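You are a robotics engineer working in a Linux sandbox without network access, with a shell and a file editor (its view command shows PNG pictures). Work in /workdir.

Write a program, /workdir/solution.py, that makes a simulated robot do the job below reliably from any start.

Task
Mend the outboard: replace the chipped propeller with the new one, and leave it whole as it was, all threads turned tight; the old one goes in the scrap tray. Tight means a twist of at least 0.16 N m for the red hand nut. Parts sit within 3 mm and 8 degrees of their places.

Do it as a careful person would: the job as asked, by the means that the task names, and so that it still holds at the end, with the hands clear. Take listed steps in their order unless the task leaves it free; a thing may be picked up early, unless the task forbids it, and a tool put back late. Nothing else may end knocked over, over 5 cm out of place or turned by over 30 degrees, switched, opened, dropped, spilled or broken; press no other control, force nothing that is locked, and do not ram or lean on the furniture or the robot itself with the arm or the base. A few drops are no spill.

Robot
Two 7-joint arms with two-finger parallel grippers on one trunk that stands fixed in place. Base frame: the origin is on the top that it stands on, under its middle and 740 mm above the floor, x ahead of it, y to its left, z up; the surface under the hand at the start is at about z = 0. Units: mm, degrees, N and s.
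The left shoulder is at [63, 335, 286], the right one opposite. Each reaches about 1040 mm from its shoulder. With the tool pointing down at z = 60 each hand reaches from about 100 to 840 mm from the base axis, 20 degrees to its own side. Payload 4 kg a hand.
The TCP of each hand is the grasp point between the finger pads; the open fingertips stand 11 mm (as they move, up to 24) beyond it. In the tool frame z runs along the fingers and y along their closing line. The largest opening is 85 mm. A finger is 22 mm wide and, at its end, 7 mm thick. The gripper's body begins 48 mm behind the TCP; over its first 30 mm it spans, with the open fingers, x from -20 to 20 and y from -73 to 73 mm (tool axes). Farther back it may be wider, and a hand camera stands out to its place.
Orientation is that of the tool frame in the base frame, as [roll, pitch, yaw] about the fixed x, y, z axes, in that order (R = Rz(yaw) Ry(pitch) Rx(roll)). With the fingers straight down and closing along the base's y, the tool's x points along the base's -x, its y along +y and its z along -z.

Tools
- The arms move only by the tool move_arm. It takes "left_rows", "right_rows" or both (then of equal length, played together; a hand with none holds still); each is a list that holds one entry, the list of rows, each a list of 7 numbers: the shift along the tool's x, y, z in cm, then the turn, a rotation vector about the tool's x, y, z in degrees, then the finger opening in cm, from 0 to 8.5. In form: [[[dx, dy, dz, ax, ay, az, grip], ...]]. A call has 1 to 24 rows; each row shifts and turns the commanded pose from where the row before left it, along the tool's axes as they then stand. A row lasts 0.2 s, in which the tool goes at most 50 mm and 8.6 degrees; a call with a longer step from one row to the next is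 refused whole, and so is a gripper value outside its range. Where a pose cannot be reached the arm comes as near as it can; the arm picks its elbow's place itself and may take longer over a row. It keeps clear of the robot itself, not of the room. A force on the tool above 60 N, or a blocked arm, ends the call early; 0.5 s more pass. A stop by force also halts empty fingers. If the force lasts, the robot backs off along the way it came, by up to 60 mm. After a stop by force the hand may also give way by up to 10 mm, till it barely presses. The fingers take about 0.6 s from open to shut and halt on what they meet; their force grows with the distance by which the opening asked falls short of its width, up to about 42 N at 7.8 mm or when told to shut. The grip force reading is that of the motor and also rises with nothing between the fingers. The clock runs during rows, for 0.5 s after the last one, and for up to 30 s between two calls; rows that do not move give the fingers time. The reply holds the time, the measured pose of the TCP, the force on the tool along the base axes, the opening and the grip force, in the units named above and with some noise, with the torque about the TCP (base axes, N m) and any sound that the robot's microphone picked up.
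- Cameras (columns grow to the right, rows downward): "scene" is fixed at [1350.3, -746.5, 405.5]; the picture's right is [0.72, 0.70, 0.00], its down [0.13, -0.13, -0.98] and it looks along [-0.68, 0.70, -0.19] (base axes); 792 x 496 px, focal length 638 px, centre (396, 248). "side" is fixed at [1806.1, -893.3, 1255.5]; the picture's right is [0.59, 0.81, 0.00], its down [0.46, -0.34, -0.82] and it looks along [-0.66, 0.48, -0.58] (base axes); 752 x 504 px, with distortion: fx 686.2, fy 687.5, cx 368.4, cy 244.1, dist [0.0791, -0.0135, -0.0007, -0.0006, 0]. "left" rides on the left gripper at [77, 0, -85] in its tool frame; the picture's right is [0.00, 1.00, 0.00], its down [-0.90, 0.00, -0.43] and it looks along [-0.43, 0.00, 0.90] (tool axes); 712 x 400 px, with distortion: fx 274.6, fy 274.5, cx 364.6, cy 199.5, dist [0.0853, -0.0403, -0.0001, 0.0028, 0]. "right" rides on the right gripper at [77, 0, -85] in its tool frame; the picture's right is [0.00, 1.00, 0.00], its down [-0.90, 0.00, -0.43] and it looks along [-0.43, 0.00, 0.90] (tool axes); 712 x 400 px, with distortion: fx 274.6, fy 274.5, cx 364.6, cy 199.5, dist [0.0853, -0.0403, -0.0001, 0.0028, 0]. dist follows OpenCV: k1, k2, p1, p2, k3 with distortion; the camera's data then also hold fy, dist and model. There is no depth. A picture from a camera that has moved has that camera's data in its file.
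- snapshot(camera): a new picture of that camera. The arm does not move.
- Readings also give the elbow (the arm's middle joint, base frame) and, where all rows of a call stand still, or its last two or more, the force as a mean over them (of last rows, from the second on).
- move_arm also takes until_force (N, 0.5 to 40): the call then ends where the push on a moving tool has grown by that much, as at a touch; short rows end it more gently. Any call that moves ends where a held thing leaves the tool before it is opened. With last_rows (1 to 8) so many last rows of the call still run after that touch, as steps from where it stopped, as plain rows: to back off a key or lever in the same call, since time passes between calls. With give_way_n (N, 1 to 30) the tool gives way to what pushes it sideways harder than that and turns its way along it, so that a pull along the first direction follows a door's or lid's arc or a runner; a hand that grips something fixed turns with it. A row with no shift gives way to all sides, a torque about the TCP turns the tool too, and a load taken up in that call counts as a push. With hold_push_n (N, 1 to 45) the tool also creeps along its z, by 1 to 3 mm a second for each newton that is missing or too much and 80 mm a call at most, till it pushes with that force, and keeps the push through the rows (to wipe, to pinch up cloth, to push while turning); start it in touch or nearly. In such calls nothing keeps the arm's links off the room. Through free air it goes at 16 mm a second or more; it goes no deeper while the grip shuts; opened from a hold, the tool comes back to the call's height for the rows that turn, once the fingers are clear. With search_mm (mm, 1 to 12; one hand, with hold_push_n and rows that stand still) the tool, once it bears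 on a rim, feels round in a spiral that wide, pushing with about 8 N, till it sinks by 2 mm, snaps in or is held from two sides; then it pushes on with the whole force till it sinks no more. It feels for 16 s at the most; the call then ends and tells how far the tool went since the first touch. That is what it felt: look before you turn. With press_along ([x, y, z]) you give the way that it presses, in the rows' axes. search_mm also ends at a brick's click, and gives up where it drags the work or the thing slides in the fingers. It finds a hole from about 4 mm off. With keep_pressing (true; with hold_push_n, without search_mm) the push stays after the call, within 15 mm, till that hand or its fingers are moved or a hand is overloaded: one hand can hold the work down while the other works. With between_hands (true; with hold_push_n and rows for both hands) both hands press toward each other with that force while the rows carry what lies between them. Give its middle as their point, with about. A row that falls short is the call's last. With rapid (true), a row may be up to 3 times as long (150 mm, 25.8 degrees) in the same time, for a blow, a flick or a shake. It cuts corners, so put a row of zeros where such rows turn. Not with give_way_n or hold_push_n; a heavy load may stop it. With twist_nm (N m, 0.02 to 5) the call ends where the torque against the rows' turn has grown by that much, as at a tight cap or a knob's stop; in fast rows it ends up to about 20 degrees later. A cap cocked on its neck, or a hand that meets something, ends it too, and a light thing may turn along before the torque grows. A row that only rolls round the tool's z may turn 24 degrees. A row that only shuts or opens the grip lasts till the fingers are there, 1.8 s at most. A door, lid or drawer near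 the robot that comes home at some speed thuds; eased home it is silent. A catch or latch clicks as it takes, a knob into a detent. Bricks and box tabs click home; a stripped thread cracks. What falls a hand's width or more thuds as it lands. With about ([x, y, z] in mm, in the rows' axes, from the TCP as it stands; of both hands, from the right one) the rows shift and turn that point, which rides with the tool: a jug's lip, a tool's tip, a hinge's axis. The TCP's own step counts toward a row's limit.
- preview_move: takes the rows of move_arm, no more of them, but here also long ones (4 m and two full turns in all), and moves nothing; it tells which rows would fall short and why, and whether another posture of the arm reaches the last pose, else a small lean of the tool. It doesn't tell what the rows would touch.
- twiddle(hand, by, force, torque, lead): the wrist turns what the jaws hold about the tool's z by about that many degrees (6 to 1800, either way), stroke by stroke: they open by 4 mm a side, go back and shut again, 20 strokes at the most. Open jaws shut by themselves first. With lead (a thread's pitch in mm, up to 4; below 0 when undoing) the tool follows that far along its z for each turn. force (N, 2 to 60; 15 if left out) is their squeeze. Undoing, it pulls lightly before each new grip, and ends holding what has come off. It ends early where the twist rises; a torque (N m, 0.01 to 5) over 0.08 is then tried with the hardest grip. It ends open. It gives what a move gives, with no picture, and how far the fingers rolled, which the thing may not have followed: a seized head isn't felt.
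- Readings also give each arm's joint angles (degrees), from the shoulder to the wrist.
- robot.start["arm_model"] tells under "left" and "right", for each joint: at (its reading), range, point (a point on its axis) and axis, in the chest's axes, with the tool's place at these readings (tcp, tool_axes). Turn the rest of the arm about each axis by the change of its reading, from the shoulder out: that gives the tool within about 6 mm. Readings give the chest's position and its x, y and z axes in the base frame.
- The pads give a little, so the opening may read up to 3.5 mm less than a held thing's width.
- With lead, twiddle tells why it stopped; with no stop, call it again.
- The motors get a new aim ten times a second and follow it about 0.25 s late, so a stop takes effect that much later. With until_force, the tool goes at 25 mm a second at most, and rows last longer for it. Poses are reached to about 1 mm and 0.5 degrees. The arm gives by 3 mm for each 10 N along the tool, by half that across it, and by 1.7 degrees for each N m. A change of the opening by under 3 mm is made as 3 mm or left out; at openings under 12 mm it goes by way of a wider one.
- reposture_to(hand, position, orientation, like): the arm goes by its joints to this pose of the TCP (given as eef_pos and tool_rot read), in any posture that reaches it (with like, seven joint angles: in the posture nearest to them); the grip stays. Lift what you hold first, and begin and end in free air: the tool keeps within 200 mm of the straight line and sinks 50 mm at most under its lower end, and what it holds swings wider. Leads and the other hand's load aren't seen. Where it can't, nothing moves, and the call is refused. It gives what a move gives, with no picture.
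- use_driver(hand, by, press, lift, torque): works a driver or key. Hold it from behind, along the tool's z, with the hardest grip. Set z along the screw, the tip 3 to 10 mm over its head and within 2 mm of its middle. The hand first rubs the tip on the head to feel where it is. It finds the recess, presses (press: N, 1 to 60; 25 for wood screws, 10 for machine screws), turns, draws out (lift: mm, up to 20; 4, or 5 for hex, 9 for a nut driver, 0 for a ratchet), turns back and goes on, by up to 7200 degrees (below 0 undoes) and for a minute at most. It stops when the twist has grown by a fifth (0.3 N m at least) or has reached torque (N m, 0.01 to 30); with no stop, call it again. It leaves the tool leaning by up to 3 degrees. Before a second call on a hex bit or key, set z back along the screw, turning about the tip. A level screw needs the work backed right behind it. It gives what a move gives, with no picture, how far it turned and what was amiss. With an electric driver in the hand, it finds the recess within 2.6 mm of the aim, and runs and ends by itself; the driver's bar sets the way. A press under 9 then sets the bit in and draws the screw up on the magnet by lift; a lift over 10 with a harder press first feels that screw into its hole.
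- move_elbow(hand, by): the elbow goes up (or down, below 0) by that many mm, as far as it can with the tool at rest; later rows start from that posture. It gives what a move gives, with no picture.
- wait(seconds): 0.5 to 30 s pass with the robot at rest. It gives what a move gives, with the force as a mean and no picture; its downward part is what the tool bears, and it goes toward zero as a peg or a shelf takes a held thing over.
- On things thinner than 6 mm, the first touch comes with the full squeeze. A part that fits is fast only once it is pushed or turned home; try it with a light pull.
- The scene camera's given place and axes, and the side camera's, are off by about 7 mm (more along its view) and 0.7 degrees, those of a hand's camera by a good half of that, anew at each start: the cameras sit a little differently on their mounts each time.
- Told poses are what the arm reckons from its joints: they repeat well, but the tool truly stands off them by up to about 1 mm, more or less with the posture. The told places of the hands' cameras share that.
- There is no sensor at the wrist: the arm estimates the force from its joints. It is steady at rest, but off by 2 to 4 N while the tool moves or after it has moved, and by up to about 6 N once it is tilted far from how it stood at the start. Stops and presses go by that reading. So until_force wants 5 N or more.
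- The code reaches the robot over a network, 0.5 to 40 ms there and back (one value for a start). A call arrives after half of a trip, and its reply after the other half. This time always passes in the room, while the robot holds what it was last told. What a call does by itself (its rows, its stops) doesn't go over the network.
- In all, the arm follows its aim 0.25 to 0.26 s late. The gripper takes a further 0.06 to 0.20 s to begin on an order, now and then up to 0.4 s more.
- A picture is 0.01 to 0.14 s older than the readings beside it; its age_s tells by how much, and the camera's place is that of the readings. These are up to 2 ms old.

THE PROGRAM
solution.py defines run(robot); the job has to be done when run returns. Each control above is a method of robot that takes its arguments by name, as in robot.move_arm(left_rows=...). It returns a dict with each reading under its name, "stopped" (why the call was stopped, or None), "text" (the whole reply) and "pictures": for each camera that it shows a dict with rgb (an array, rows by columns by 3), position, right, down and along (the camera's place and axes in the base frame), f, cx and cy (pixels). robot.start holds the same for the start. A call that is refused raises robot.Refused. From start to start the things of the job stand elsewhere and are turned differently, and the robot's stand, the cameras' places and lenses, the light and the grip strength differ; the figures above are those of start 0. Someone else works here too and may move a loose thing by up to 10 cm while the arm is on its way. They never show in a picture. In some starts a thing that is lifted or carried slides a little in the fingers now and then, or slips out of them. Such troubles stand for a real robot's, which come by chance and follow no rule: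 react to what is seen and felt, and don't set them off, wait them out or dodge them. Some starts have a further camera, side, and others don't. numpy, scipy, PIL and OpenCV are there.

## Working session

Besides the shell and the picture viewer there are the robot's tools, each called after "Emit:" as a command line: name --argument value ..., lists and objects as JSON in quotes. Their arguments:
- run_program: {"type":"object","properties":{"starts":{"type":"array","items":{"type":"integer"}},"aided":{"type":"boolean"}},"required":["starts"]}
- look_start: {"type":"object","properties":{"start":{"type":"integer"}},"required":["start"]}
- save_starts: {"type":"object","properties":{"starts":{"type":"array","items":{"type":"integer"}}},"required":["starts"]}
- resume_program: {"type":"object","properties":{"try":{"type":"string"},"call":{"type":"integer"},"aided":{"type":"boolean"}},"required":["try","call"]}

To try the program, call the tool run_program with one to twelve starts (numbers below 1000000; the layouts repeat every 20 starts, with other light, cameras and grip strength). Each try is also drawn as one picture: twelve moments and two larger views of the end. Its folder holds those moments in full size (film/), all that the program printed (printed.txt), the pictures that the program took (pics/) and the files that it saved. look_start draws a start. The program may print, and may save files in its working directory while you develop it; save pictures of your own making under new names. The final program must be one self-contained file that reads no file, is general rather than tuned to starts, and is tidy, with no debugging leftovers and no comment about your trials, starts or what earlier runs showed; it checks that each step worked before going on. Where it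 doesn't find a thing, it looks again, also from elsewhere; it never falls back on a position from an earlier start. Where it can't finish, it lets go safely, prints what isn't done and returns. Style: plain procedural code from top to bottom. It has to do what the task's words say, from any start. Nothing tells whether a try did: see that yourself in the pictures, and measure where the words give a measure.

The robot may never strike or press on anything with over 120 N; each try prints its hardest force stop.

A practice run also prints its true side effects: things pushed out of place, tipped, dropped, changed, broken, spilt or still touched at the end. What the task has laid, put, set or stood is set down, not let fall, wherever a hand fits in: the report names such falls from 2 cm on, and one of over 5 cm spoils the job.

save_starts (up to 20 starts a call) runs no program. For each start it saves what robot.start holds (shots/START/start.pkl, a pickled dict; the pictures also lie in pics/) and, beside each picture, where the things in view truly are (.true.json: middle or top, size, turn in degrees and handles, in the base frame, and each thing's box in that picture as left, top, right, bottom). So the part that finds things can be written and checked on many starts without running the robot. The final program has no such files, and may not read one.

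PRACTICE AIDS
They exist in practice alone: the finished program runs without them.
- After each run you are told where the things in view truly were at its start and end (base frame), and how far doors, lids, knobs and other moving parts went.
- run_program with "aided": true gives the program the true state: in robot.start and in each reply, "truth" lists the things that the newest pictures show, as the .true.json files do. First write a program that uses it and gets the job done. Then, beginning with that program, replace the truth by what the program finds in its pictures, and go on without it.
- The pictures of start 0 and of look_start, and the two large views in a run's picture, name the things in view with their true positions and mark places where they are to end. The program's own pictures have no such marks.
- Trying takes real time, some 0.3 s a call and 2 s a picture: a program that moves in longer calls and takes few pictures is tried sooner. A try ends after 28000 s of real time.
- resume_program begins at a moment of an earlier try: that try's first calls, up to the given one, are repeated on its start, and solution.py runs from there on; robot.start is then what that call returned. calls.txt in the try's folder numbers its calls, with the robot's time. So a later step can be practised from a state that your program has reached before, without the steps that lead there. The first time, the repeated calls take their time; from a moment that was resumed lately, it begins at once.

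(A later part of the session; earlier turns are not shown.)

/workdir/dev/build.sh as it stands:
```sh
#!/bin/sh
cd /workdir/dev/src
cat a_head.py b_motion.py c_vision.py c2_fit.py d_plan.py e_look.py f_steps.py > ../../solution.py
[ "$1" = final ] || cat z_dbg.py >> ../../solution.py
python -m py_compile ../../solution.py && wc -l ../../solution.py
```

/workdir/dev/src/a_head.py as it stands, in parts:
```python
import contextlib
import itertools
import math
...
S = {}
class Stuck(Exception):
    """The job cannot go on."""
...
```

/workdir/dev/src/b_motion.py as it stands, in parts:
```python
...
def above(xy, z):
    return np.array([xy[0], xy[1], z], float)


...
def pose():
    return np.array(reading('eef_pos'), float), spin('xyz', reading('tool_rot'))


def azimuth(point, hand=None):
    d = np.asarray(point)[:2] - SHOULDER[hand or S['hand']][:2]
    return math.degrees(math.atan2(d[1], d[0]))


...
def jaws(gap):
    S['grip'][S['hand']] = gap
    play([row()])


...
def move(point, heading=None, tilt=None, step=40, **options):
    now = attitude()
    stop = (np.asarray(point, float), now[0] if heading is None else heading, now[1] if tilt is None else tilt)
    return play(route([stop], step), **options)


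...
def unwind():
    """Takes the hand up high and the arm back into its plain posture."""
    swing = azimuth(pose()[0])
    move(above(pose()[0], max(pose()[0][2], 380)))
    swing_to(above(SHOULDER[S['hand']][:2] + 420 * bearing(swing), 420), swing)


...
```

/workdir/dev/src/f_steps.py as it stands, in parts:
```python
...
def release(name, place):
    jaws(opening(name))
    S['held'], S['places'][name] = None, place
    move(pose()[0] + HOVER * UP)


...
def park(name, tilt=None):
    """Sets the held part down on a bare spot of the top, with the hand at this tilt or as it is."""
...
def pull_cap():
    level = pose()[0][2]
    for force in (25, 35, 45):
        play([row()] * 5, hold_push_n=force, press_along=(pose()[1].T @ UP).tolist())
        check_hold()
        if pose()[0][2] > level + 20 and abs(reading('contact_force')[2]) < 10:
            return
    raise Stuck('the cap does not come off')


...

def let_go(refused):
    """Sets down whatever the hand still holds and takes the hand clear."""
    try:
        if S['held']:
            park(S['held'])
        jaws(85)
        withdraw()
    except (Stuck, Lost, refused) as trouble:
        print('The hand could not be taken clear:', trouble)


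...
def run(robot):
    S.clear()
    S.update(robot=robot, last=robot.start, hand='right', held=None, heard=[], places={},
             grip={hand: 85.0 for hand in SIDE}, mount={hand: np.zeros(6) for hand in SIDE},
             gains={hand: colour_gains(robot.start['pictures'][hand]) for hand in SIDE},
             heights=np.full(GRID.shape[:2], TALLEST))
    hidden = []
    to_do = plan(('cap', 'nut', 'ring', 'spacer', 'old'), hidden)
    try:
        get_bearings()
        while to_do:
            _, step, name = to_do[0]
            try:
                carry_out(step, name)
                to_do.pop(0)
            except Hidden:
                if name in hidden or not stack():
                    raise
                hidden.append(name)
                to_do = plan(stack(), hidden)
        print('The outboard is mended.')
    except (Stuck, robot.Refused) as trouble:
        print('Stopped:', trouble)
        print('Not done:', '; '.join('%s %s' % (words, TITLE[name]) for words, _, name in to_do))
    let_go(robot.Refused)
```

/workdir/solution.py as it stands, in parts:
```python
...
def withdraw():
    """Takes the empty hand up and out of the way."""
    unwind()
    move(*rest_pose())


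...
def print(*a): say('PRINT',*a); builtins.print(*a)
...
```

```bash
cd /workdir && python - <<'E'
def edit(p,*pairs):
    s=open(p).read()
    for a,b in pairs:
        assert s.count(a)==1,a
        s=s.replace(a,b)
    open(p,'w').write(s)
edit('dev/src/a_head.py',('import contextlib\n','''"""Mends the outboard: takes the parts off its shaft, scraps the chipped propeller and builds it up with the new one.

All things are found with the hands' cameras. S holds what is known so far: the last readings, the hand in use, what
it holds, the place of each part and a height map of the work top. Lengths are in mm and angles in degrees.
"""
import contextlib
'''))
edit('dev/src/b_motion.py',("    swing = azimuth(pose()[0])\n    move(above(pose()[0], max","    swing = np.clip(azimuth(pose()[0]), -90, 90)\n    move(above(pose()[0], max"))
edit('dev/src/f_steps.py',("""            return
    raise Stuck('the cap does not come off')""","""            return
    release('cap', S['places']['cap'])
    raise Stuck('the cap does not come off')"""),
("""        if S['held']:
            park(S['held'])
        jaws(85)
        withdraw()
    except (Stuck, Lost, refused) as trouble:""","""        if S['held']:
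            with contextlib.suppress(Lost):
                park(S['held'])
        jaws(85)
        withdraw()
    except (Stuck, S['robot'].Refused) as trouble:"""),("def let_go(refused):","def let_go():"),("    let_go(robot.Refused)","    let_go()"))
E
sh dev/build.sh final; python -m pyflakes solution.py 2>&1 | head; awk 'length>120{print FILENAME": "FNR}' solution.py; python - <<'E'
import ast,re
s=open('/workdir/solution.py').read(); t=ast.parse(s)
names=[n.name for n in t.body if isinstance(n,(ast.FunctionDef,ast.ClassDef))]
for n in t.body:
    if isinstance(n,ast.Assign): names+=[x.id for tt in n.targets for x in ast.walk(tt) if isinstance(x,ast.Name)]
used=[x.id for x in ast.walk(t) if isinstance(x,ast.Name) and isinstance(x.ctx,ast.Load)]
print('unused:',[n for n in names if n not in used]); print('dups',[n for n in set(names) if names.count(n)>1])
for f in t.body:
    if isinstance(f,ast.FunctionDef):
        loads={x.id for x in ast.walk(f) if isinstance(x,ast.Name) and isinstance(x.ctx,ast.Load)}
        st={x.id for x in ast.walk(f) if isinstance(x,ast.Name) and isinstance(x.ctx,ast.Store)}|{a.arg for x in ast.walk(f) if isinstance(x,ast.arguments) for a in x.args}
        if st-loads-{'_'}: print(f.name,'unused locals',st-loads-{'_'})
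print(sorted(set(re.findall(r"S\['(\w+)'\]",s))))
E
grep -n -i "truth\|open(\|debug\|TODO\|start [0-9]\|trial run\|pickle" solution.py; grep -n "#" solution.py | cut -c1-140
```

```text
1531 ../../solution.py
python3.13: No module named pyflakes
unused: []
dups []
['axis', 'gains', 'grip', 'hand', 'hang', 'heard', 'heights', 'held', 'last', 'mount', 'places', 'robot', 'shaft', 'stand_yaw', 'table', 'tray', 'twist', 'work', 'worker']
15:# The robot (mm).
21:REST = np.array([300.0, 380.0, 480.0])  # where the idle left hand waits; the right one waits opposite
22:MEETING = np.array([450.0, 0.0, 440.0])  # where one hand passes a thing to the other
24:SLIDE = 8.0  # how far a part may slide down in the fingers unnoticed
25:SHIFTING = 10.0  # the cost, in mm of room for the hand, of a grip that only shifts a lying part
27:# The outboard on its stand: the level of each part's underside on the shaft, and the stand as boxes
28:# (half width, from, to, height) in a frame on the shaft whose y runs up the outboard's leg.
36:# The parts: name, radius, height, and width between the shut jaws.
44:# How the parts look: (radius, height) along the body, and the radii of the circles on the lower and upper face.
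53:# The map of the work top.
57:WALL, OVERHANG = 310.0, 55.0  # the unknown beyond the top's edge counts as a wall, this far out
75:# ---------------------------------------------------------------- moving
262:# ---------------------------------------------------------------- seeing
634:# ---------------------------------------------------------------- keeping clear
791:# ---------------------------------------------------------------- looking round
995:# ---------------------------------------------------------------- taking and setting down
1257:# ---------------------------------------------------------------- working on the shaft
1397:# ---------------------------------------------------------------- the steps of the job
```

Emit:
run_program --starts '[1000,1001,1002,1003,1004,1005,1006,1007,1008,1009]'

```text
start 1000: the program ran to its end; ended at 563 s after 323 calls; force stops 0; side effects: none; picture: runs/049_start1000/film.png
truly, at the start (base frame, mm): new propeller middle [406.0, -156.0, 26.0], turned 26.0 degrees; brass spacer middle [550.0, 30.0, 176.0], turned 0.0 degrees; zinc anode ring middle [550.0, 30.0, 188.0], turned 0.0 degrees; red hand nut middle [550.0, 30.0, 201.0], turned 0.0 degrees; black cone cap middle [550.0, 30.0, 225.0], turned 0.0 degrees; chipped propeller middle [554.0, 16.0, 144.0], turned 0.0 degrees; scrap tray top [825.0, -54.0, 4.0], turned -31.0 degrees; gear oil bottle middle [370.0, 410.0, 96.0], turned 0.0 degrees
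truly, at the end (base frame, mm): new propeller middle [554.0, 16.0, 144.0], turned 0.0 degrees; brass spacer middle [549.0, 30.0, 176.0], turned 0.0 degrees; zinc anode ring middle [550.0, 29.0, 188.0], turned 0.0 degrees; red hand nut middle [550.0, 30.0, 201.0], turned -60.0 degrees; black cone cap middle [550.0, 30.0, 225.0], turned -60.0 degrees; chipped propeller middle [821.0, -69.0, 30.0], turned -25.0 degrees; scrap tray top [825.0, -54.0, 4.0], turned -31.0 degrees; gear oil bottle middle [370.0, 410.0, 96.0], turned 0.0 degrees; marine grease tub middle [250.0, 390.0, 40.0], turned 0.0 degrees
The outboard is mended.

start 1001: the program ran to its end; ended at 660 s after 375 calls; force stops 0; side effects: none; picture: runs/049_start1001/film.png
truly, at the start (base frame, mm): new propeller middle [501.0, 402.0, 26.0], turned 45.0 degrees; brass spacer middle [330.0, 150.0, 176.0], turned -90.0 degrees; zinc anode ring middle [330.0, 150.0, 188.0], turned -90.0 degrees; red hand nut middle [330.0, 150.0, 201.0], turned -90.0 degrees; black cone cap middle [330.0, 150.0, 225.0], turned -90.0 degrees; chipped propeller middle [316.0, 146.0, 144.0], turned -90.0 degrees; scrap tray top [300.0, -108.0, 4.0], turned -83.0 degrees; leaflet middle [649.0, -117.0, 133.0], turned -88.0 degrees; scrap tray middle [300.0, -108.0, 15.0], turned -83.0 degrees
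truly, at the end (base frame, mm): new propeller middle [340.0, 140.0, 144.0], turned 29.0 degrees; brass spacer middle [331.0, 150.0, 176.0], turned -91.0 degrees; zinc anode ring middle [330.0, 151.0, 188.0], turned -150.0 degrees; red hand nut middle [330.0, 150.0, 201.0], turned -120.0 degrees; black cone cap middle [330.0, 150.0, 225.0], turned -101.0 degrees; chipped propeller middle [288.0, -108.0, 30.0], turned -105.0 degrees; scrap tray top [300.0, -108.0, 4.0], turned -83.0 degrees
The outboard is mended.

start 1002: the program ran to its end; ended at 600 s after 324 calls; force stops 0; side effects: none; picture: runs/049_start1002/film.png
truly, at the start (base frame, mm): new propeller middle [408.0, -108.0, 26.0], turned -79.0 degrees; brass spacer middle [600.0, -20.0, 176.0], turned 0.0 degrees; zinc anode ring middle [600.0, -20.0, 188.0], turned 0.0 degrees; red hand nut middle [600.0, -20.0, 201.0], turned 0.0 degrees; black cone cap middle [600.0, -20.0, 225.0], turned 0.0 degrees; chipped propeller middle [604.0, -34.0, 144.0], turned 0.0 degrees; scrap tray top [848.0, -92.0, 4.0], turned -6.0 degrees; gear oil bottle middle [420.0, 360.0, 96.0], turned 0.0 degrees; marine grease tub middle [300.0, 340.0, 40.0], turned 0.0 degrees
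truly, at the end (base frame, mm): new propeller middle [587.0, -17.0, 144.0], turned -120.0 degrees; brass spacer middle [600.0, -21.0, 176.0], turned 0.0 degrees; zinc anode ring middle [600.0, -21.0, 188.0], turned -1.0 degrees; red hand nut middle [600.0, -20.0, 201.0], turned -119.0 degrees; black cone cap middle [600.0, -20.0, 225.0], turned -32.0 degrees; chipped propeller middle [848.0, -109.0, 30.0], turned 2.0 degrees; scrap tray top [848.0, -92.0, 4.0], turned -6.0 degrees; gear oil bottle middle [420.0, 360.0, 96.0], turned 0.0 degrees; marine grease tub middle [300.0, 340.0, 40.0], turned 0.0 degrees
The outboard is mended.

start 1003: the program ran to its end; ended at 729 s after 392 calls; force stops 0; side effects: none; picture: runs/049_start1003/film.png
truly, at the start (base frame, mm): new propeller middle [204.0, 96.0, 26.0], turned 25.0 degrees; brass spacer middle [550.0, 30.0, 176.0], turned 0.0 degrees; zinc anode ring middle [550.0, 30.0, 188.0], turned 0.0 degrees; red hand nut middle [550.0, 30.0, 201.0], turned 0.0 degrees; black cone cap middle [550.0, 30.0, 225.0], turned 0.0 degrees; chipped propeller middle [554.0, 16.0, 144.0], turned 0.0 degrees; scrap tray top [832.0, 30.0, 4.0], turned -5.0 degrees; gear oil bottle middle [370.0, 410.0, 96.0], turned 0.0 degrees; peg basket middle [190.0, -230.0, 20.0], turned -9.0 degrees
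truly, at the end (base frame, mm): new propeller middle [554.0, 16.0, 144.0], turned 0.0 degrees; brass spacer middle [550.0, 30.0, 176.0], turned -145.0 degrees; zinc anode ring middle [549.0, 29.0, 188.0], turned 0.0 degrees; red hand nut middle [550.0, 30.0, 201.0], turned -57.0 degrees; black cone cap middle [550.0, 30.0, 225.0], turned 30.0 degrees; chipped propeller middle [828.0, 16.0, 30.0], turned -19.0 degrees; scrap tray top [832.0, 30.0, 4.0], turned -5.0 degrees; gear oil bottle middle [370.0, 410.0, 96.0], turned 0.0 degrees; marine grease tub middle [250.0, 390.0, 40.0], turned 0.0 degrees
The outboard is mended.

start 1004: the program ran to its end; ended at 654 s after 361 calls; force stops 0; side effects: none; picture: runs/049_start1004/film.png
truly, at the start (base frame, mm): new propeller middle [247.0, 571.0, 26.0], turned -144.0 degrees; brass spacer middle [230.0, 250.0, 176.0], turned -90.0 degrees; zinc anode ring middle [230.0, 250.0, 188.0], turned -90.0 degrees; red hand nut middle [230.0, 250.0, 201.0], turned -90.0 degrees; black cone cap middle [230.0, 250.0, 225.0], turned -90.0 degrees; chipped propeller middle [216.0, 246.0, 144.0], turned -90.0 degrees; scrap tray top [231.0, 9.0, 4.0], turned -94.0 degrees; leaflet middle [545.0, -116.0, 133.0], turned -86.0 degrees; scrap tray middle [231.0, 9.0, 15.0], turned -94.0 degrees
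truly, at the end (base frame, mm): new propeller middle [235.0, 264.0, 144.0], turned 148.0 degrees; brass spacer middle [230.0, 251.0, 176.0], turned -111.0 degrees; zinc anode ring middle [230.0, 251.0, 188.0], turned -91.0 degrees; red hand nut middle [230.0, 250.0, 201.0], turned 179.0 degrees; black cone cap middle [230.0, 250.0, 225.0], turned -149.0 degrees; chipped propeller middle [220.0, 17.0, 30.0], turned -136.0 degrees; scrap tray top [231.0, 9.0, 4.0], turned -94.0 degrees
The outboard is mended.

start 1005: the program ran to its end; ended at 593 s after 331 calls; force stops 0; side effects: none; picture: runs/049_start1005/film.png
truly, at the start (base frame, mm): new propeller middle [340.0, -63.0, 26.0], turned -108.0 degrees; brass spacer middle [550.0, -70.0, 176.0], turned 0.0 degrees; zinc anode ring middle [550.0, -70.0, 188.0], turned 0.0 degrees; red hand nut middle [550.0, -70.0, 201.0], turned 0.0 degrees; black cone cap middle [550.0, -70.0, 225.0], turned 0.0 degrees; chipped propeller middle [554.0, -84.0, 144.0], turned 0.0 degrees; scrap tray top [868.0, -115.0, 4.0], turned 32.0 degrees; gear oil bottle middle [370.0, 310.0, 96.0], turned 0.0 degrees
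truly, at the end (base frame, mm): new propeller middle [537.0, -67.0, 144.0], turned -120.0 degrees; brass spacer middle [551.0, -70.0, 176.0], turned 0.0 degrees; zinc anode ring middle [549.0, -70.0, 188.0], turned 30.0 degrees; red hand nut middle [550.0, -70.0, 201.0], turned -29.0 degrees; black cone cap middle [550.0, -70.0, 225.0], turned 29.0 degrees; chipped propeller middle [870.0, -128.0, 30.0], turned 0.0 degrees; scrap tray top [868.0, -115.0, 4.0], turned 32.0 degrees; gear oil bottle middle [370.0, 310.0, 96.0], turned 0.0 degrees
The outboard is mended.

start 1006: the program ran to its end; ended at 628 s after 358 calls; force stops 0; side effects: none; picture: runs/049_start1006/film.png
truly, at the start (base frame, mm): new propeller middle [250.0, -63.0, 26.0], turned -46.0 degrees; brass spacer middle [600.0, -70.0, 176.0], turned 0.0 degrees; zinc anode ring middle [600.0, -70.0, 188.0], turned 0.0 degrees; red hand nut middle [600.0, -70.0, 201.0], turned 0.0 degrees; black cone cap middle [600.0, -70.0, 225.0], turned 0.0 degrees; chipped propeller middle [604.0, -84.0, 144.0], turned 0.0 degrees; scrap tray top [912.0, -170.0, 4.0], turned -1.0 degrees; gear oil bottle middle [420.0, 310.0, 96.0], turned 0.0 degrees; marine grease tub middle [300.0, 290.0, 40.0], turned 0.0 degrees
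truly, at the end (base frame, mm): new propeller middle [587.0, -67.0, 144.0], turned -119.0 degrees; brass spacer middle [601.0, -70.0, 176.0], turned -60.0 degrees; zinc anode ring middle [600.0, -70.0, 188.0], turned 1.0 degrees; red hand nut middle [600.0, -70.0, 201.0], turned -118.0 degrees; black cone cap middle [600.0, -70.0, 225.0], turned 59.0 degrees; chipped propeller middle [918.0, -179.0, 30.0], turned -5.0 degrees; scrap tray top [912.0, -170.0, 4.0], turned -1.0 degrees; gear oil bottle middle [420.0, 310.0, 96.0], turned 0.0 degrees; marine grease tub middle [300.0, 290.0, 40.0], turned 0.0 degrees
The outboard is mended.

start 1007: the program ran to its end; ended at 602 s after 316 calls; force stops 0; side effects: none; picture: runs/049_start1007/film.png
truly, at the start (base frame, mm): new propeller middle [405.0, -59.0, 26.0], turned -166.0 degrees; brass spacer middle [600.0, -20.0, 176.0], turned 0.0 degrees; zinc anode ring middle [600.0, -20.0, 188.0], turned 0.0 degrees; red hand nut middle [600.0, -20.0, 201.0], turned 0.0 degrees; black cone cap middle [600.0, -20.0, 225.0], turned 0.0 degrees; chipped propeller middle [604.0, -34.0, 144.0], turned 0.0 degrees; scrap tray top [880.0, -99.0, 4.0], turned 20.0 degrees; gear oil bottle middle [420.0, 360.0, 96.0], turned 0.0 degrees; marine grease tub middle [300.0, 340.0, 40.0], turned 0.0 degrees
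truly, at the end (base frame, mm): new propeller middle [610.0, -11.0, 144.0], turned 120.0 degrees; brass spacer middle [600.0, -20.0, 176.0], turned 0.0 degrees; zinc anode ring middle [601.0, -19.0, 188.0], turned 1.0 degrees; red hand nut middle [600.0, -20.0, 201.0], turned -89.0 degrees; black cone cap middle [600.0, -20.0, 225.0], turned 30.0 degrees; chipped propeller middle [880.0, -114.0, 30.0], turned 0.0 degrees; scrap tray top [880.0, -99.0, 4.0], turned 20.0 degrees; gear oil bottle middle [420.0, 360.0, 96.0], turned 0.0 degrees; marine grease tub middle [300.0, 340.0, 40.0], turned 0.0 degrees
The outboard is mended.

start 1008: the program ran to its end; ended at 590 s after 315 calls; force stops 0; side effects: none; picture: runs/049_start1008/film.png
truly, at the start (base frame, mm): new propeller middle [351.0, -61.0, 26.0], turned 150.0 degrees; brass spacer middle [600.0, -20.0, 176.0], turned 0.0 degrees; zinc anode ring middle [600.0, -20.0, 188.0], turned 0.0 degrees; red hand nut middle [600.0, -20.0, 201.0], turned 0.0 degrees; black cone cap middle [600.0, -20.0, 225.0], turned 0.0 degrees; chipped propeller middle [604.0, -34.0, 144.0], turned 0.0 degrees; scrap tray top [820.0, -121.0, 4.0], turned -15.0 degrees; peg basket middle [240.0, -280.0, 20.0], turned -9.0 degrees; gear oil bottle middle [420.0, 360.0, 96.0], turned 0.0 degrees
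truly, at the end (base frame, mm): new propeller middle [611.0, -10.0, 144.0], turned 120.0 degrees; brass spacer middle [600.0, -19.0, 176.0], turned 0.0 degrees; zinc anode ring middle [600.0, -20.0, 188.0], turned 0.0 degrees; red hand nut middle [600.0, -20.0, 201.0], turned -89.0 degrees; black cone cap middle [600.0, -20.0, 225.0], turned 30.0 degrees; chipped propeller middle [824.0, -133.0, 30.0], turned 0.0 degrees; scrap tray top [820.0, -121.0, 4.0], turned -15.0 degrees; gear oil bottle middle [420.0, 360.0, 96.0], turned 0.0 degrees; marine grease tub middle [300.0, 340.0, 40.0], turned 0.0 degrees
The outboard is mended.

start 1009: the program ran to its end; ended at 614 s after 337 calls; force stops 0; side effects: none; picture: runs/049_start1009/film.png
truly, at the start (base frame, mm): new propeller middle [436.0, 431.0, 26.0], turned 56.0 degrees; brass spacer middle [330.0, 150.0, 176.0], turned -90.0 degrees; zinc anode ring middle [330.0, 150.0, 188.0], turned -90.0 degrees; red hand nut middle [330.0, 150.0, 201.0], turned -90.0 degrees; black cone cap middle [330.0, 150.0, 225.0], turned -90.0 degrees; chipped propeller middle [316.0, 146.0, 144.0], turned -90.0 degrees; scrap tray top [339.0, -80.0, 4.0], turned -87.0 degrees
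truly, at the end (base frame, mm): new propeller middle [340.0, 139.0, 144.0], turned 29.0 degrees; brass spacer middle [330.0, 150.0, 176.0], turned 0.0 degrees; zinc anode ring middle [330.0, 149.0, 188.0], turned -60.0 degrees; red hand nut middle [330.0, 150.0, 201.0], turned -179.0 degrees; black cone cap middle [330.0, 150.0, 225.0], turned -29.0 degrees; chipped propeller middle [327.0, -81.0, 30.0], turned -101.0 degrees; scrap tray top [339.0, -80.0, 4.0], turned -87.0 degrees
The outboard is mended.
```

View /workdir/runs/049_start1003/film.png

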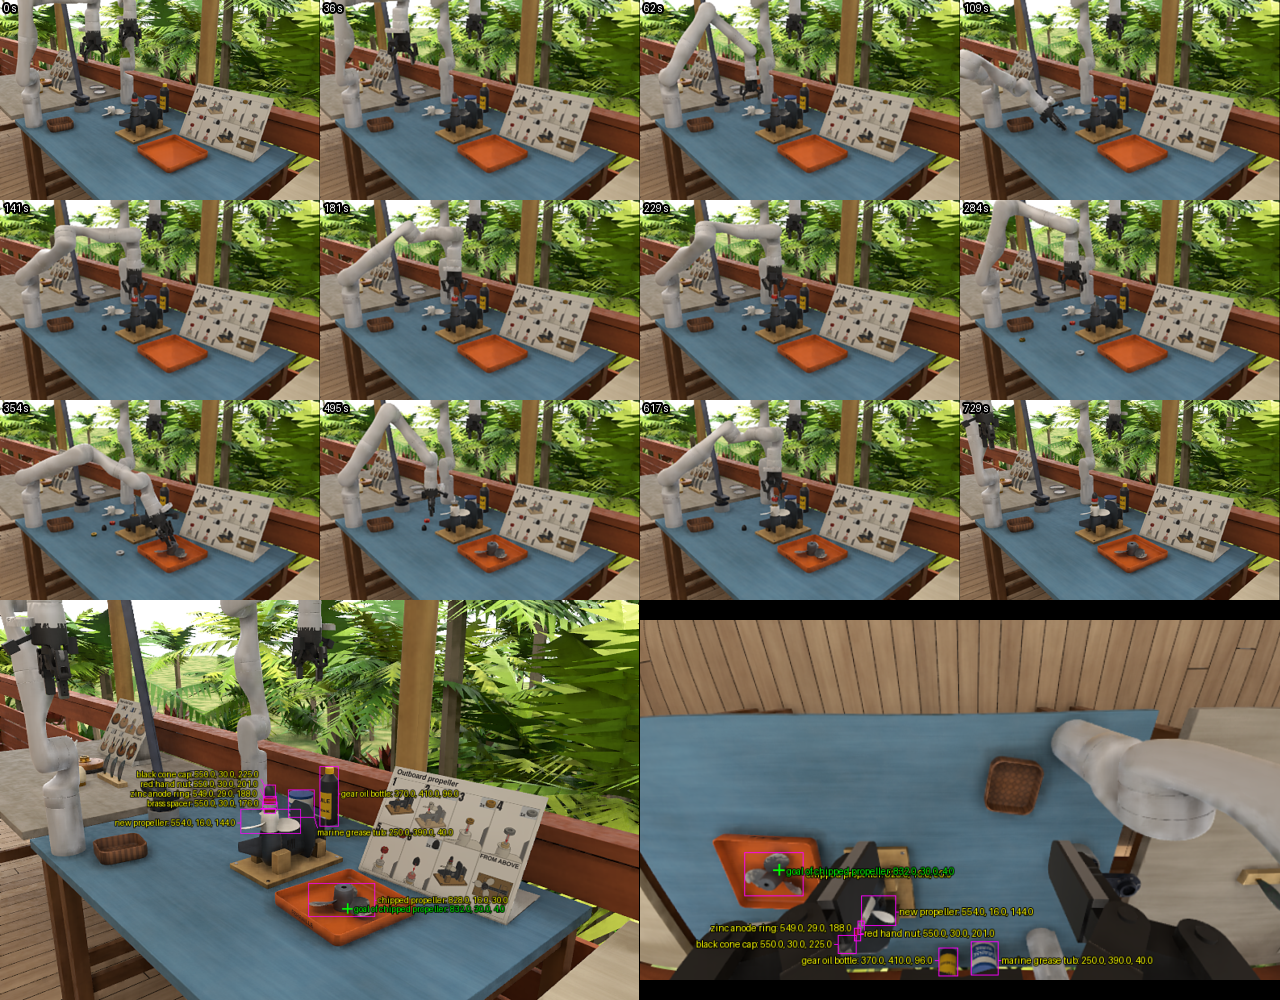

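```bash
cd /workdir; cp solution.py dev/bak/solution_049.py; cp -r dev/src dev/bak/src_049; for r in runs/049*; do echo "$r snapshots $(grep -c snapshot $r/calls.txt) pics $(ls $r/pics | grep -c png)"; done; ls runs/049_start1003 runs/049_start1003/pics | head -24; head -c 600 runs/049_start1003/pics/$(ls runs/049_start1003/pics | grep json | tail -1)
```

```text
runs/049_start1000 snapshots 40 pics 44
runs/049_start1001 snapshots 47 pics 51
runs/049_start1002 snapshots 40 pics 44
runs/049_start1003 snapshots 63 pics 67
runs/049_start1004 snapshots 48 pics 52
runs/049_start1005 snapshots 40 pics 44
runs/049_start1006 snapshots 40 pics 44
runs/049_start1007 snapshots 40 pics 44
runs/049_start1008 snapshots 40 pics 44
runs/049_start1009 snapshots 40 pics 44
runs/049_start1003:
calls.txt
film
film.png
pics
printed.txt
solution.py

runs/049_start1003/pics:
000_left.json
000_left.png
000_right.json
000_right.png
000_scene.json
000_scene.png
000_side.json
000_side.png
003_left.json
003_left.png
006_right.json
006_right.png
008_left.json
008_left.png
012_right.json
{"position": [604.0, 83.7, 393.6], "right": [0.7053, -0.7089, 0.0028], "down": [-0.6407, -0.6358, 0.4304], "along": [-0.3034, -0.3054, -0.9026], "f": 274.6, "cx": 364.6, "cy": 199.5, "fy": 274.5, "dist": [0.0853, -0.0403, -0.0001, 0.0028, 0], "model": "radial", "age_s": 0.03}
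```

Emit:
run_program --starts '[1010,1011,1012,1013,1014,1015,1016,1017,1018,1019]'

```text
start 1010: the program ran to its end; ended at 686 s after 380 calls; force stops 0; side effects: none; picture: runs/050_start1010/film.png
truly, at the start (base frame, mm): new propeller middle [316.0, 321.0, 26.0], turned 178.0 degrees; brass spacer middle [280.0, 100.0, 176.0], turned -90.0 degrees; zinc anode ring middle [280.0, 100.0, 188.0], turned -90.0 degrees; red hand nut middle [280.0, 100.0, 201.0], turned -90.0 degrees; black cone cap middle [280.0, 100.0, 225.0], turned -90.0 degrees; chipped propeller middle [266.0, 96.0, 144.0], turned -90.0 degrees; scrap tray top [280.0, -163.0, 4.0], turned -101.0 degrees; leaflet middle [595.0, -170.0, 133.0], turned -97.0 degrees
truly, at the end (base frame, mm): new propeller middle [284.0, 114.0, 144.0], turned 150.0 degrees; brass spacer middle [280.0, 100.0, 176.0], turned -60.0 degrees; zinc anode ring middle [280.0, 101.0, 188.0], turned -92.0 degrees; red hand nut middle [280.0, 100.0, 201.0], turned 151.0 degrees; black cone cap middle [280.0, 100.0, 225.0], turned -90.0 degrees; chipped propeller middle [269.0, -159.0, 30.0], turned -111.0 degrees; scrap tray top [280.0, -163.0, 4.0], turned -101.0 degrees
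The outboard is mended.

start 1011: the program ran to its end; ended at 595 s after 322 calls; force stops 0; side effects: none; picture: runs/050_start1011/film.png
truly, at the start (base frame, mm): new propeller middle [228.0, 7.0, 26.0], turned -61.0 degrees; brass spacer middle [600.0, -20.0, 176.0], turned 0.0 degrees; zinc anode ring middle [600.0, -20.0, 188.0], turned 0.0 degrees; red hand nut middle [600.0, -20.0, 201.0], turned 0.0 degrees; black cone cap middle [600.0, -20.0, 225.0], turned 0.0 degrees; chipped propeller middle [604.0, -34.0, 144.0], turned 0.0 degrees; scrap tray top [934.0, -86.0, 4.0], turned 33.0 degrees; gear oil bottle middle [420.0, 360.0, 96.0], turned 0.0 degrees; marine grease tub middle [300.0, 340.0, 40.0], turned 0.0 degrees
truly, at the end (base frame, mm): new propeller middle [587.0, -16.0, 144.0], turned -120.0 degrees; brass spacer middle [600.0, -20.0, 176.0], turned 0.0 degrees; zinc anode ring middle [600.0, -19.0, 188.0], turned 60.0 degrees; red hand nut middle [600.0, -20.0, 201.0], turned -150.0 degrees; black cone cap middle [600.0, -20.0, 225.0], turned 29.0 degrees; chipped propeller middle [936.0, -98.0, 30.0], turned 0.0 degrees; scrap tray top [934.0, -86.0, 4.0], turned 33.0 degrees; gear oil bottle middle [420.0, 360.0, 96.0], turned 0.0 degrees; marine grease tub middle [300.0, 340.0, 40.0], turned 0.0 degrees
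The outboard is mended.

start 1012: the program ran to its end; ended at 598 s after 319 calls; force stops 0; side effects: none; picture: runs/050_start1012/film.png
truly, at the start (base frame, mm): new propeller middle [196.0, 172.0, 26.0], turned -120.0 degrees; brass spacer middle [600.0, 30.0, 176.0], turned 0.0 degrees; zinc anode ring middle [600.0, 30.0, 188.0], turned 0.0 degrees; red hand nut middle [600.0, 30.0, 201.0], turned 0.0 degrees; black cone cap middle [600.0, 30.0, 225.0], turned 0.0 degrees; chipped propeller middle [604.0, 16.0, 144.0], turned 0.0 degrees; scrap tray top [862.0, -62.0, 4.0], turned -14.0 degrees; peg basket middle [240.0, -230.0, 20.0], turned -9.0 degrees; gear oil bottle middle [420.0, 410.0, 96.0], turned 0.0 degrees
truly, at the end (base frame, mm): new propeller middle [587.0, 34.0, 144.0], turned -120.0 degrees; brass spacer middle [599.0, 30.0, 176.0], turned 0.0 degrees; zinc anode ring middle [600.0, 30.0, 188.0], turned 31.0 degrees; red hand nut middle [600.0, 30.0, 201.0], turned -30.0 degrees; black cone cap middle [600.0, 30.0, 225.0], turned 30.0 degrees; chipped propeller middle [857.0, -75.0, 30.0], turned -27.0 degrees; scrap tray top [862.0, -62.0, 4.0], turned -14.0 degrees; gear oil bottle middle [420.0, 410.0, 96.0], turned 0.0 degrees; marine grease tub middle [300.0, 390.0, 40.0], turned 0.0 degrees
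The outboard is mended.

start 1013: the program ran to its end; ended at 585 s after 323 calls; force stops 0; side effects: none; picture: runs/050_start1013/film.png
truly, at the start (base frame, mm): new propeller middle [381.0, 467.0, 26.0], turned 107.0 degrees; brass spacer middle [330.0, 250.0, 176.0], turned -90.0 degrees; zinc anode ring middle [330.0, 250.0, 188.0], turned -90.0 degrees; red hand nut middle [330.0, 250.0, 201.0], turned -90.0 degrees; black cone cap middle [330.0, 250.0, 225.0], turned -90.0 degrees; chipped propeller middle [316.0, 246.0, 144.0], turned -90.0 degrees; scrap tray top [221.0, -40.0, 4.0], turned -74.0 degrees; leaflet middle [620.0, -54.0, 133.0], turned -97.0 degrees; scrap tray middle [221.0, -40.0, 15.0], turned -74.0 degrees
truly, at the end (base frame, mm): new propeller middle [341.0, 240.0, 144.0], turned 30.0 degrees; brass spacer middle [330.0, 249.0, 176.0], turned -60.0 degrees; zinc anode ring middle [329.0, 250.0, 188.0], turned -150.0 degrees; red hand nut middle [330.0, 250.0, 201.0], turned -180.0 degrees; black cone cap middle [330.0, 250.0, 225.0], turned -53.0 degrees; chipped propeller middle [211.0, -33.0, 30.0], turned -141.0 degrees; scrap tray top [221.0, -40.0, 4.0], turned -74.0 degrees
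The outboard is mended.

start 1014: the program ran to its end; ended at 592 s after 333 calls; force stops 0; side effects: none; picture: runs/050_start1014/film.png
truly, at the start (base frame, mm): new propeller middle [308.0, 479.0, 26.0], turned -96.0 degrees; brass spacer middle [330.0, 250.0, 176.0], turned -90.0 degrees; zinc anode ring middle [330.0, 250.0, 188.0], turned -90.0 degrees; red hand nut middle [330.0, 250.0, 201.0], turned -90.0 degrees; black cone cap middle [330.0, 250.0, 225.0], turned -90.0 degrees; chipped propeller middle [316.0, 246.0, 144.0], turned -90.0 degrees; scrap tray top [254.0, -75.0, 4.0], turned -112.0 degrees; leaflet middle [559.0, -127.0, 133.0], turned -89.0 degrees
truly, at the end (base frame, mm): new propeller middle [333.0, 263.0, 144.0], turned 149.0 degrees; brass spacer middle [331.0, 250.0, 176.0], turned -150.0 degrees; zinc anode ring middle [330.0, 250.0, 188.0], turned -90.0 degrees; red hand nut middle [330.0, 250.0, 201.0], turned -60.0 degrees; black cone cap middle [330.0, 250.0, 225.0], turned -89.0 degrees; chipped propeller middle [243.0, -67.0, 30.0], turned -139.0 degrees; scrap tray top [254.0, -75.0, 4.0], turned -112.0 degrees
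The outboard is mended.

start 1015: the program ran to its end; ended at 640 s after 355 calls; force stops 0; side effects: none; picture: runs/050_start1015/film.png
truly, at the start (base frame, mm): new propeller middle [501.0, -190.0, 26.0], turned -87.0 degrees; brass spacer middle [550.0, 30.0, 176.0], turned 0.0 degrees; zinc anode ring middle [550.0, 30.0, 188.0], turned 0.0 degrees; red hand nut middle [550.0, 30.0, 201.0], turned 0.0 degrees; black cone cap middle [550.0, 30.0, 225.0], turned 0.0 degrees; chipped propeller middle [554.0, 16.0, 144.0], turned 0.0 degrees; scrap tray top [843.0, -23.0, 4.0], turned 19.0 degrees
truly, at the end (base frame, mm): new propeller middle [537.0, 33.0, 144.0], turned -121.0 degrees; brass spacer middle [550.0, 30.0, 176.0], turned 0.0 degrees; zinc anode ring middle [550.0, 29.0, 188.0], turned 30.0 degrees; red hand nut middle [550.0, 30.0, 201.0], turned -30.0 degrees; black cone cap middle [550.0, 30.0, 225.0], turned 29.0 degrees; chipped propeller middle [840.0, -38.0, 30.0], turned -24.0 degrees; scrap tray top [843.0, -23.0, 4.0], turned 19.0 degrees; gear oil bottle middle [370.0, 410.0, 96.0], turned 0.0 degrees; marine grease tub middle [250.0, 390.0, 40.0], turned 0.0 degrees
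The outboard is mended.

start 1016: the program ran to its end; ended at 597 s after 323 calls; force stops 0; side effects: none; picture: runs/050_start1016/film.png
truly, at the start (base frame, mm): new propeller middle [292.0, -98.0, 26.0], turned -24.0 degrees; brass spacer middle [550.0, -70.0, 176.0], turned 0.0 degrees; zinc anode ring middle [550.0, -70.0, 188.0], turned 0.0 degrees; red hand nut middle [550.0, -70.0, 201.0], turned 0.0 degrees; black cone cap middle [550.0, -70.0, 225.0], turned 0.0 degrees; chipped propeller middle [554.0, -84.0, 144.0], turned 0.0 degrees; scrap tray top [814.0, -48.0, 4.0], turned 21.0 degrees; gear oil bottle middle [370.0, 310.0, 96.0], turned 0.0 degrees; marine grease tub middle [250.0, 290.0, 40.0], turned 0.0 degrees
truly, at the end (base frame, mm): new propeller middle [536.0, -67.0, 144.0], turned -120.0 degrees; brass spacer middle [550.0, -71.0, 176.0], turned 0.0 degrees; zinc anode ring middle [550.0, -70.0, 188.0], turned 0.0 degrees; red hand nut middle [550.0, -70.0, 201.0], turned -118.0 degrees; black cone cap middle [550.0, -70.0, 225.0], turned 59.0 degrees; chipped propeller middle [818.0, -64.0, 30.0], turned 6.0 degrees; scrap tray top [814.0, -48.0, 4.0], turned 21.0 degrees; gear oil bottle middle [370.0, 310.0, 96.0], turned 0.0 degrees
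The outboard is mended.

start 1017: the program ran to its end; ended at 592 s after 324 calls; force stops 0; side effects: none; picture: runs/050_start1017/film.png
truly, at the start (base frame, mm): new propeller middle [418.0, 42.0, 26.0], turned -178.0 degrees; brass spacer middle [600.0, -70.0, 176.0], turned 0.0 degrees; zinc anode ring middle [600.0, -70.0, 188.0], turned 0.0 degrees; red hand nut middle [600.0, -70.0, 201.0], turned 0.0 degrees; black cone cap middle [600.0, -70.0, 225.0], turned 0.0 degrees; chipped propeller middle [604.0, -84.0, 144.0], turned 0.0 degrees; scrap tray top [888.0, -55.0, 4.0], turned -6.0 degrees; gear oil bottle middle [420.0, 310.0, 96.0], turned 0.0 degrees; marine grease tub middle [300.0, 290.0, 40.0], turned 0.0 degrees
truly, at the end (base frame, mm): new propeller middle [610.0, -60.0, 144.0], turned 121.0 degrees; brass spacer middle [601.0, -70.0, 176.0], turned 60.0 degrees; zinc anode ring middle [600.0, -71.0, 188.0], turned 0.0 degrees; red hand nut middle [600.0, -70.0, 201.0], turned -117.0 degrees; black cone cap middle [600.0, -70.0, 225.0], turned 59.0 degrees; chipped propeller middle [889.0, -70.0, 30.0], turned 3.0 degrees; scrap tray top [888.0, -55.0, 4.0], turned -6.0 degrees; gear oil bottle middle [420.0, 310.0, 96.0], turned 0.0 degrees; marine grease tub middle [300.0, 290.0, 40.0], turned 0.0 degrees
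The outboard is mended.

start 1018: the program ran to its end; ended at 580 s after 319 calls; force stops 0; side effects: none; picture: runs/050_start1018/film.png
truly, at the start (base frame, mm): new propeller middle [367.0, 462.0, 26.0], turned 84.0 degrees; brass spacer middle [330.0, 150.0, 176.0], turned -90.0 degrees; zinc anode ring middle [330.0, 150.0, 188.0], turned -90.0 degrees; red hand nut middle [330.0, 150.0, 201.0], turned -90.0 degrees; black cone cap middle [330.0, 150.0, 225.0], turned -90.0 degrees; chipped propeller middle [316.0, 146.0, 144.0], turned -90.0 degrees; scrap tray top [275.0, -122.0, 4.0], turned -110.0 degrees; leaflet middle [610.0, -197.0, 133.0], turned -99.0 degrees; scrap tray middle [275.0, -122.0, 15.0], turned -110.0 degrees
truly, at the end (base frame, mm): new propeller middle [341.0, 140.0, 144.0], turned 30.0 degrees; brass spacer middle [330.0, 151.0, 176.0], turned -90.0 degrees; zinc anode ring middle [330.0, 151.0, 188.0], turned -90.0 degrees; red hand nut middle [330.0, 150.0, 201.0], turned -90.0 degrees; black cone cap middle [330.0, 150.0, 225.0], turned -29.0 degrees; chipped propeller middle [262.0, -121.0, 30.0], turned -109.0 degrees; scrap tray top [275.0, -122.0, 4.0], turned -110.0 degrees
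The outboard is mended.

start 1019: the program ran to its end; ended at 713 s after 386 calls; force stops 0; side effects: none; picture: runs/050_start1019/film.png
truly, at the start (base frame, mm): new propeller middle [398.0, 509.0, 26.0], turned -127.0 degrees; brass spacer middle [330.0, 250.0, 176.0], turned -90.0 degrees; zinc anode ring middle [330.0, 250.0, 188.0], turned -90.0 degrees; red hand nut middle [330.0, 250.0, 201.0], turned -90.0 degrees; black cone cap middle [330.0, 250.0, 225.0], turned -90.0 degrees; chipped propeller middle [316.0, 246.0, 144.0], turned -90.0 degrees; scrap tray top [239.0, -39.0, 4.0], turned -65.0 degrees
truly, at the end (base frame, mm): new propeller middle [334.0, 264.0, 144.0], turned 150.0 degrees; brass spacer middle [331.0, 250.0, 176.0], turned -135.0 degrees; zinc anode ring middle [330.0, 251.0, 188.0], turned -91.0 degrees; red hand nut middle [330.0, 250.0, 201.0], turned -1.0 degrees; black cone cap middle [330.0, 250.0, 225.0], turned -87.0 degrees; chipped propeller middle [226.0, -30.0, 30.0], turned -138.0 degrees; scrap tray top [239.0, -39.0, 4.0], turned -65.0 degrees
The outboard is mended.
```

```bash
cd /workdir && cmp solution.py dev/bak/solution_049.py && echo same && wc -l solution.py && python3 -c "import ast;ast.parse(open('solution.py').read());print('parses')" && for r in runs/049* runs/050*; do echo "$r snapshots=$(grep -c snapshot $r/calls.txt) printed=[$(tr '\n' '|' < $r/printed.txt | cut -c1-200)]"; done; ls runs/050_start1010
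```

```text
same
1531 solution.py
parses
runs/049_start1000 snapshots=40 printed=[The outboard is mended.|]
runs/049_start1001 snapshots=47 printed=[The outboard is mended.|]
runs/049_start1002 snapshots=40 printed=[The outboard is mended.|]
runs/049_start1003 snapshots=63 printed=[The outboard is mended.|]
runs/049_start1004 snapshots=48 printed=[The outboard is mended.|]
runs/049_start1005 snapshots=40 printed=[The outboard is mended.|]
runs/049_start1006 snapshots=40 printed=[The outboard is mended.|]
runs/049_start1007 snapshots=40 printed=[The outboard is mended.|]
runs/049_start1008 snapshots=40 printed=[The outboard is mended.|]
runs/049_start1009 snapshots=40 printed=[The outboard is mended.|]
runs/050_start1010 snapshots=48 printed=[The outboard is mended.|]
runs/050_start1011 snapshots=40 printed=[The outboard is mended.|]
runs/050_start1012 snapshots=40 printed=[The outboard is mended.|]
runs/050_start1013 snapshots=40 printed=[The outboard is mended.|]
runs/050_start1014 snapshots=40 printed=[The outboard is mended.|]
runs/050_start1015 snapshots=46 printed=[The outboard is mended.|]
runs/050_start1016 snapshots=40 printed=[The outboard is mended.|]
runs/050_start1017 snapshots=40 printed=[The outboard is mended.|]
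runs/050_start1018 snapshots=40 printed=[The outboard is mended.|]
runs/050_start1019 snapshots=64 printed=[The outboard is mended.|]
calls.txt
film
film.png
pics
printed.txt
solution.py
```

```bash
cd /workdir && grep -nE "open\(|truth|imwrite|\.save\(|pickle|np\.load|import " solution.py; sed -n '/^def run/,$p' solution.py | head -120
```

```text
6:import contextlib
7:import itertools
8:import math
10:import cv2
11:import numpy as np
12:from scipy import ndimage, optimize
13:from scipy.spatial.transform import Rotation
def run(robot):
    S.clear()
    S.update(robot=robot, last=robot.start, hand='right', held=None, heard=[], places={},
             grip={hand: 85.0 for hand in SIDE}, mount={hand: np.zeros(6) for hand in SIDE},
             gains={hand: colour_gains(robot.start['pictures'][hand]) for hand in SIDE},
             heights=np.full(GRID.shape[:2], TALLEST))
    hidden = []
    to_do = plan(('cap', 'nut', 'ring', 'spacer', 'old'), hidden)
    try:
        get_bearings()
        while to_do:
            _, step, name = to_do[0]
            try:
                carry_out(step, name)
                to_do.pop(0)
            except Hidden:
                if name in hidden or not stack():
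                    raise
                hidden.append(name)
                to_do = plan(stack(), hidden)
        print('The outboard is mended.')
    except (Stuck, robot.Refused) as trouble:
        print('Stopped:', trouble)
        print('Not done:', '; '.join('%s %s' % (words, TITLE[name]) for words, _, name in to_do))
    let_go()
```

```bash
cd /workdir && head -20 runs/050_start1019/calls.txt | cut -c1-220; echo ...; for r in runs/049* runs/050*; do echo "$r calls=$(wc -l < $r/calls.txt) last=$(tail -1 $r/calls.txt | cut -c1-80)"; done; grep -ihE "slip|left the|thud|stopp|leav" runs/049*/calls.txt runs/050*/calls.txt | cut -c1-200 | head -20; ls runs/050_start1019/pics | head -20; ls runs/050_start1019/film
```

```text
1 4.5 s reposture_to
2 4.5 s snapshot
3 15.7 s reposture_to
4 15.7 s snapshot
5 18.1 s move_arm
6 18.1 s snapshot
7 20.4 s move_arm
8 22.6 s move_arm
9 22.6 s snapshot
10 24.8 s move_arm
11 26.4 s move_arm
12 28.4 s move_arm
13 28.4 s snapshot
14 30.6 s move_arm
15 31.3 s move_arm
16 31.3 s snapshot
17 33.5 s move_arm
18 34.2 s move_arm
19 34.3 s snapshot
20 35.1 s move_arm
...
runs/049_start1000 calls=323 last=323 563.4 s move_arm
runs/049_start1001 calls=375 last=375 660.4 s move_arm
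runs/049_start1002 calls=324 last=324 599.6 s move_arm
runs/049_start1003 calls=392 last=392 729.0 s move_arm
runs/049_start1004 calls=361 last=361 654.1 s move_arm
runs/049_start1005 calls=331 last=331 592.7 s move_arm
runs/049_start1006 calls=358 last=358 628.3 s move_arm
runs/049_start1007 calls=316 last=316 602.2 s move_arm
runs/049_start1008 calls=315 last=315 590.4 s move_arm
runs/049_start1009 calls=337 last=337 613.7 s move_arm
runs/050_start1010 calls=380 last=380 685.8 s move_arm
runs/050_start1011 calls=322 last=322 594.6 s move_arm
runs/050_start1012 calls=319 last=319 598.1 s move_arm
runs/050_start1013 calls=323 last=323 585.1 s move_arm
runs/050_start1014 calls=333 last=333 592.1 s move_arm
runs/050_start1015 calls=355 last=355 639.7 s move_arm
runs/050_start1016 calls=323 last=323 597.5 s move_arm
runs/050_start1017 calls=324 last=324 591.9 s move_arm
runs/050_start1018 calls=319 last=319 580.4 s move_arm
runs/050_start1019 calls=386 last=386 712.7 s move_arm
000_left.json
000_left.png
000_right.json
000_right.png
000_scene.json
000_scene.png
000_side.json
000_side.png
002_left.json
002_left.png
005_right.json
005_right.png
007_left.json
007_left.png
011_right.json
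011_right.png
016_left.json
016_left.png
019_left.json
019_left.png
00_0s.png
01_34s.png
02_76s.png
03_106s.png
04_140s.png
05_176s.png
06_225s.png
07_284s.png
08_352s.png
09_463s.png
10_575s.png
11_713s.png
```

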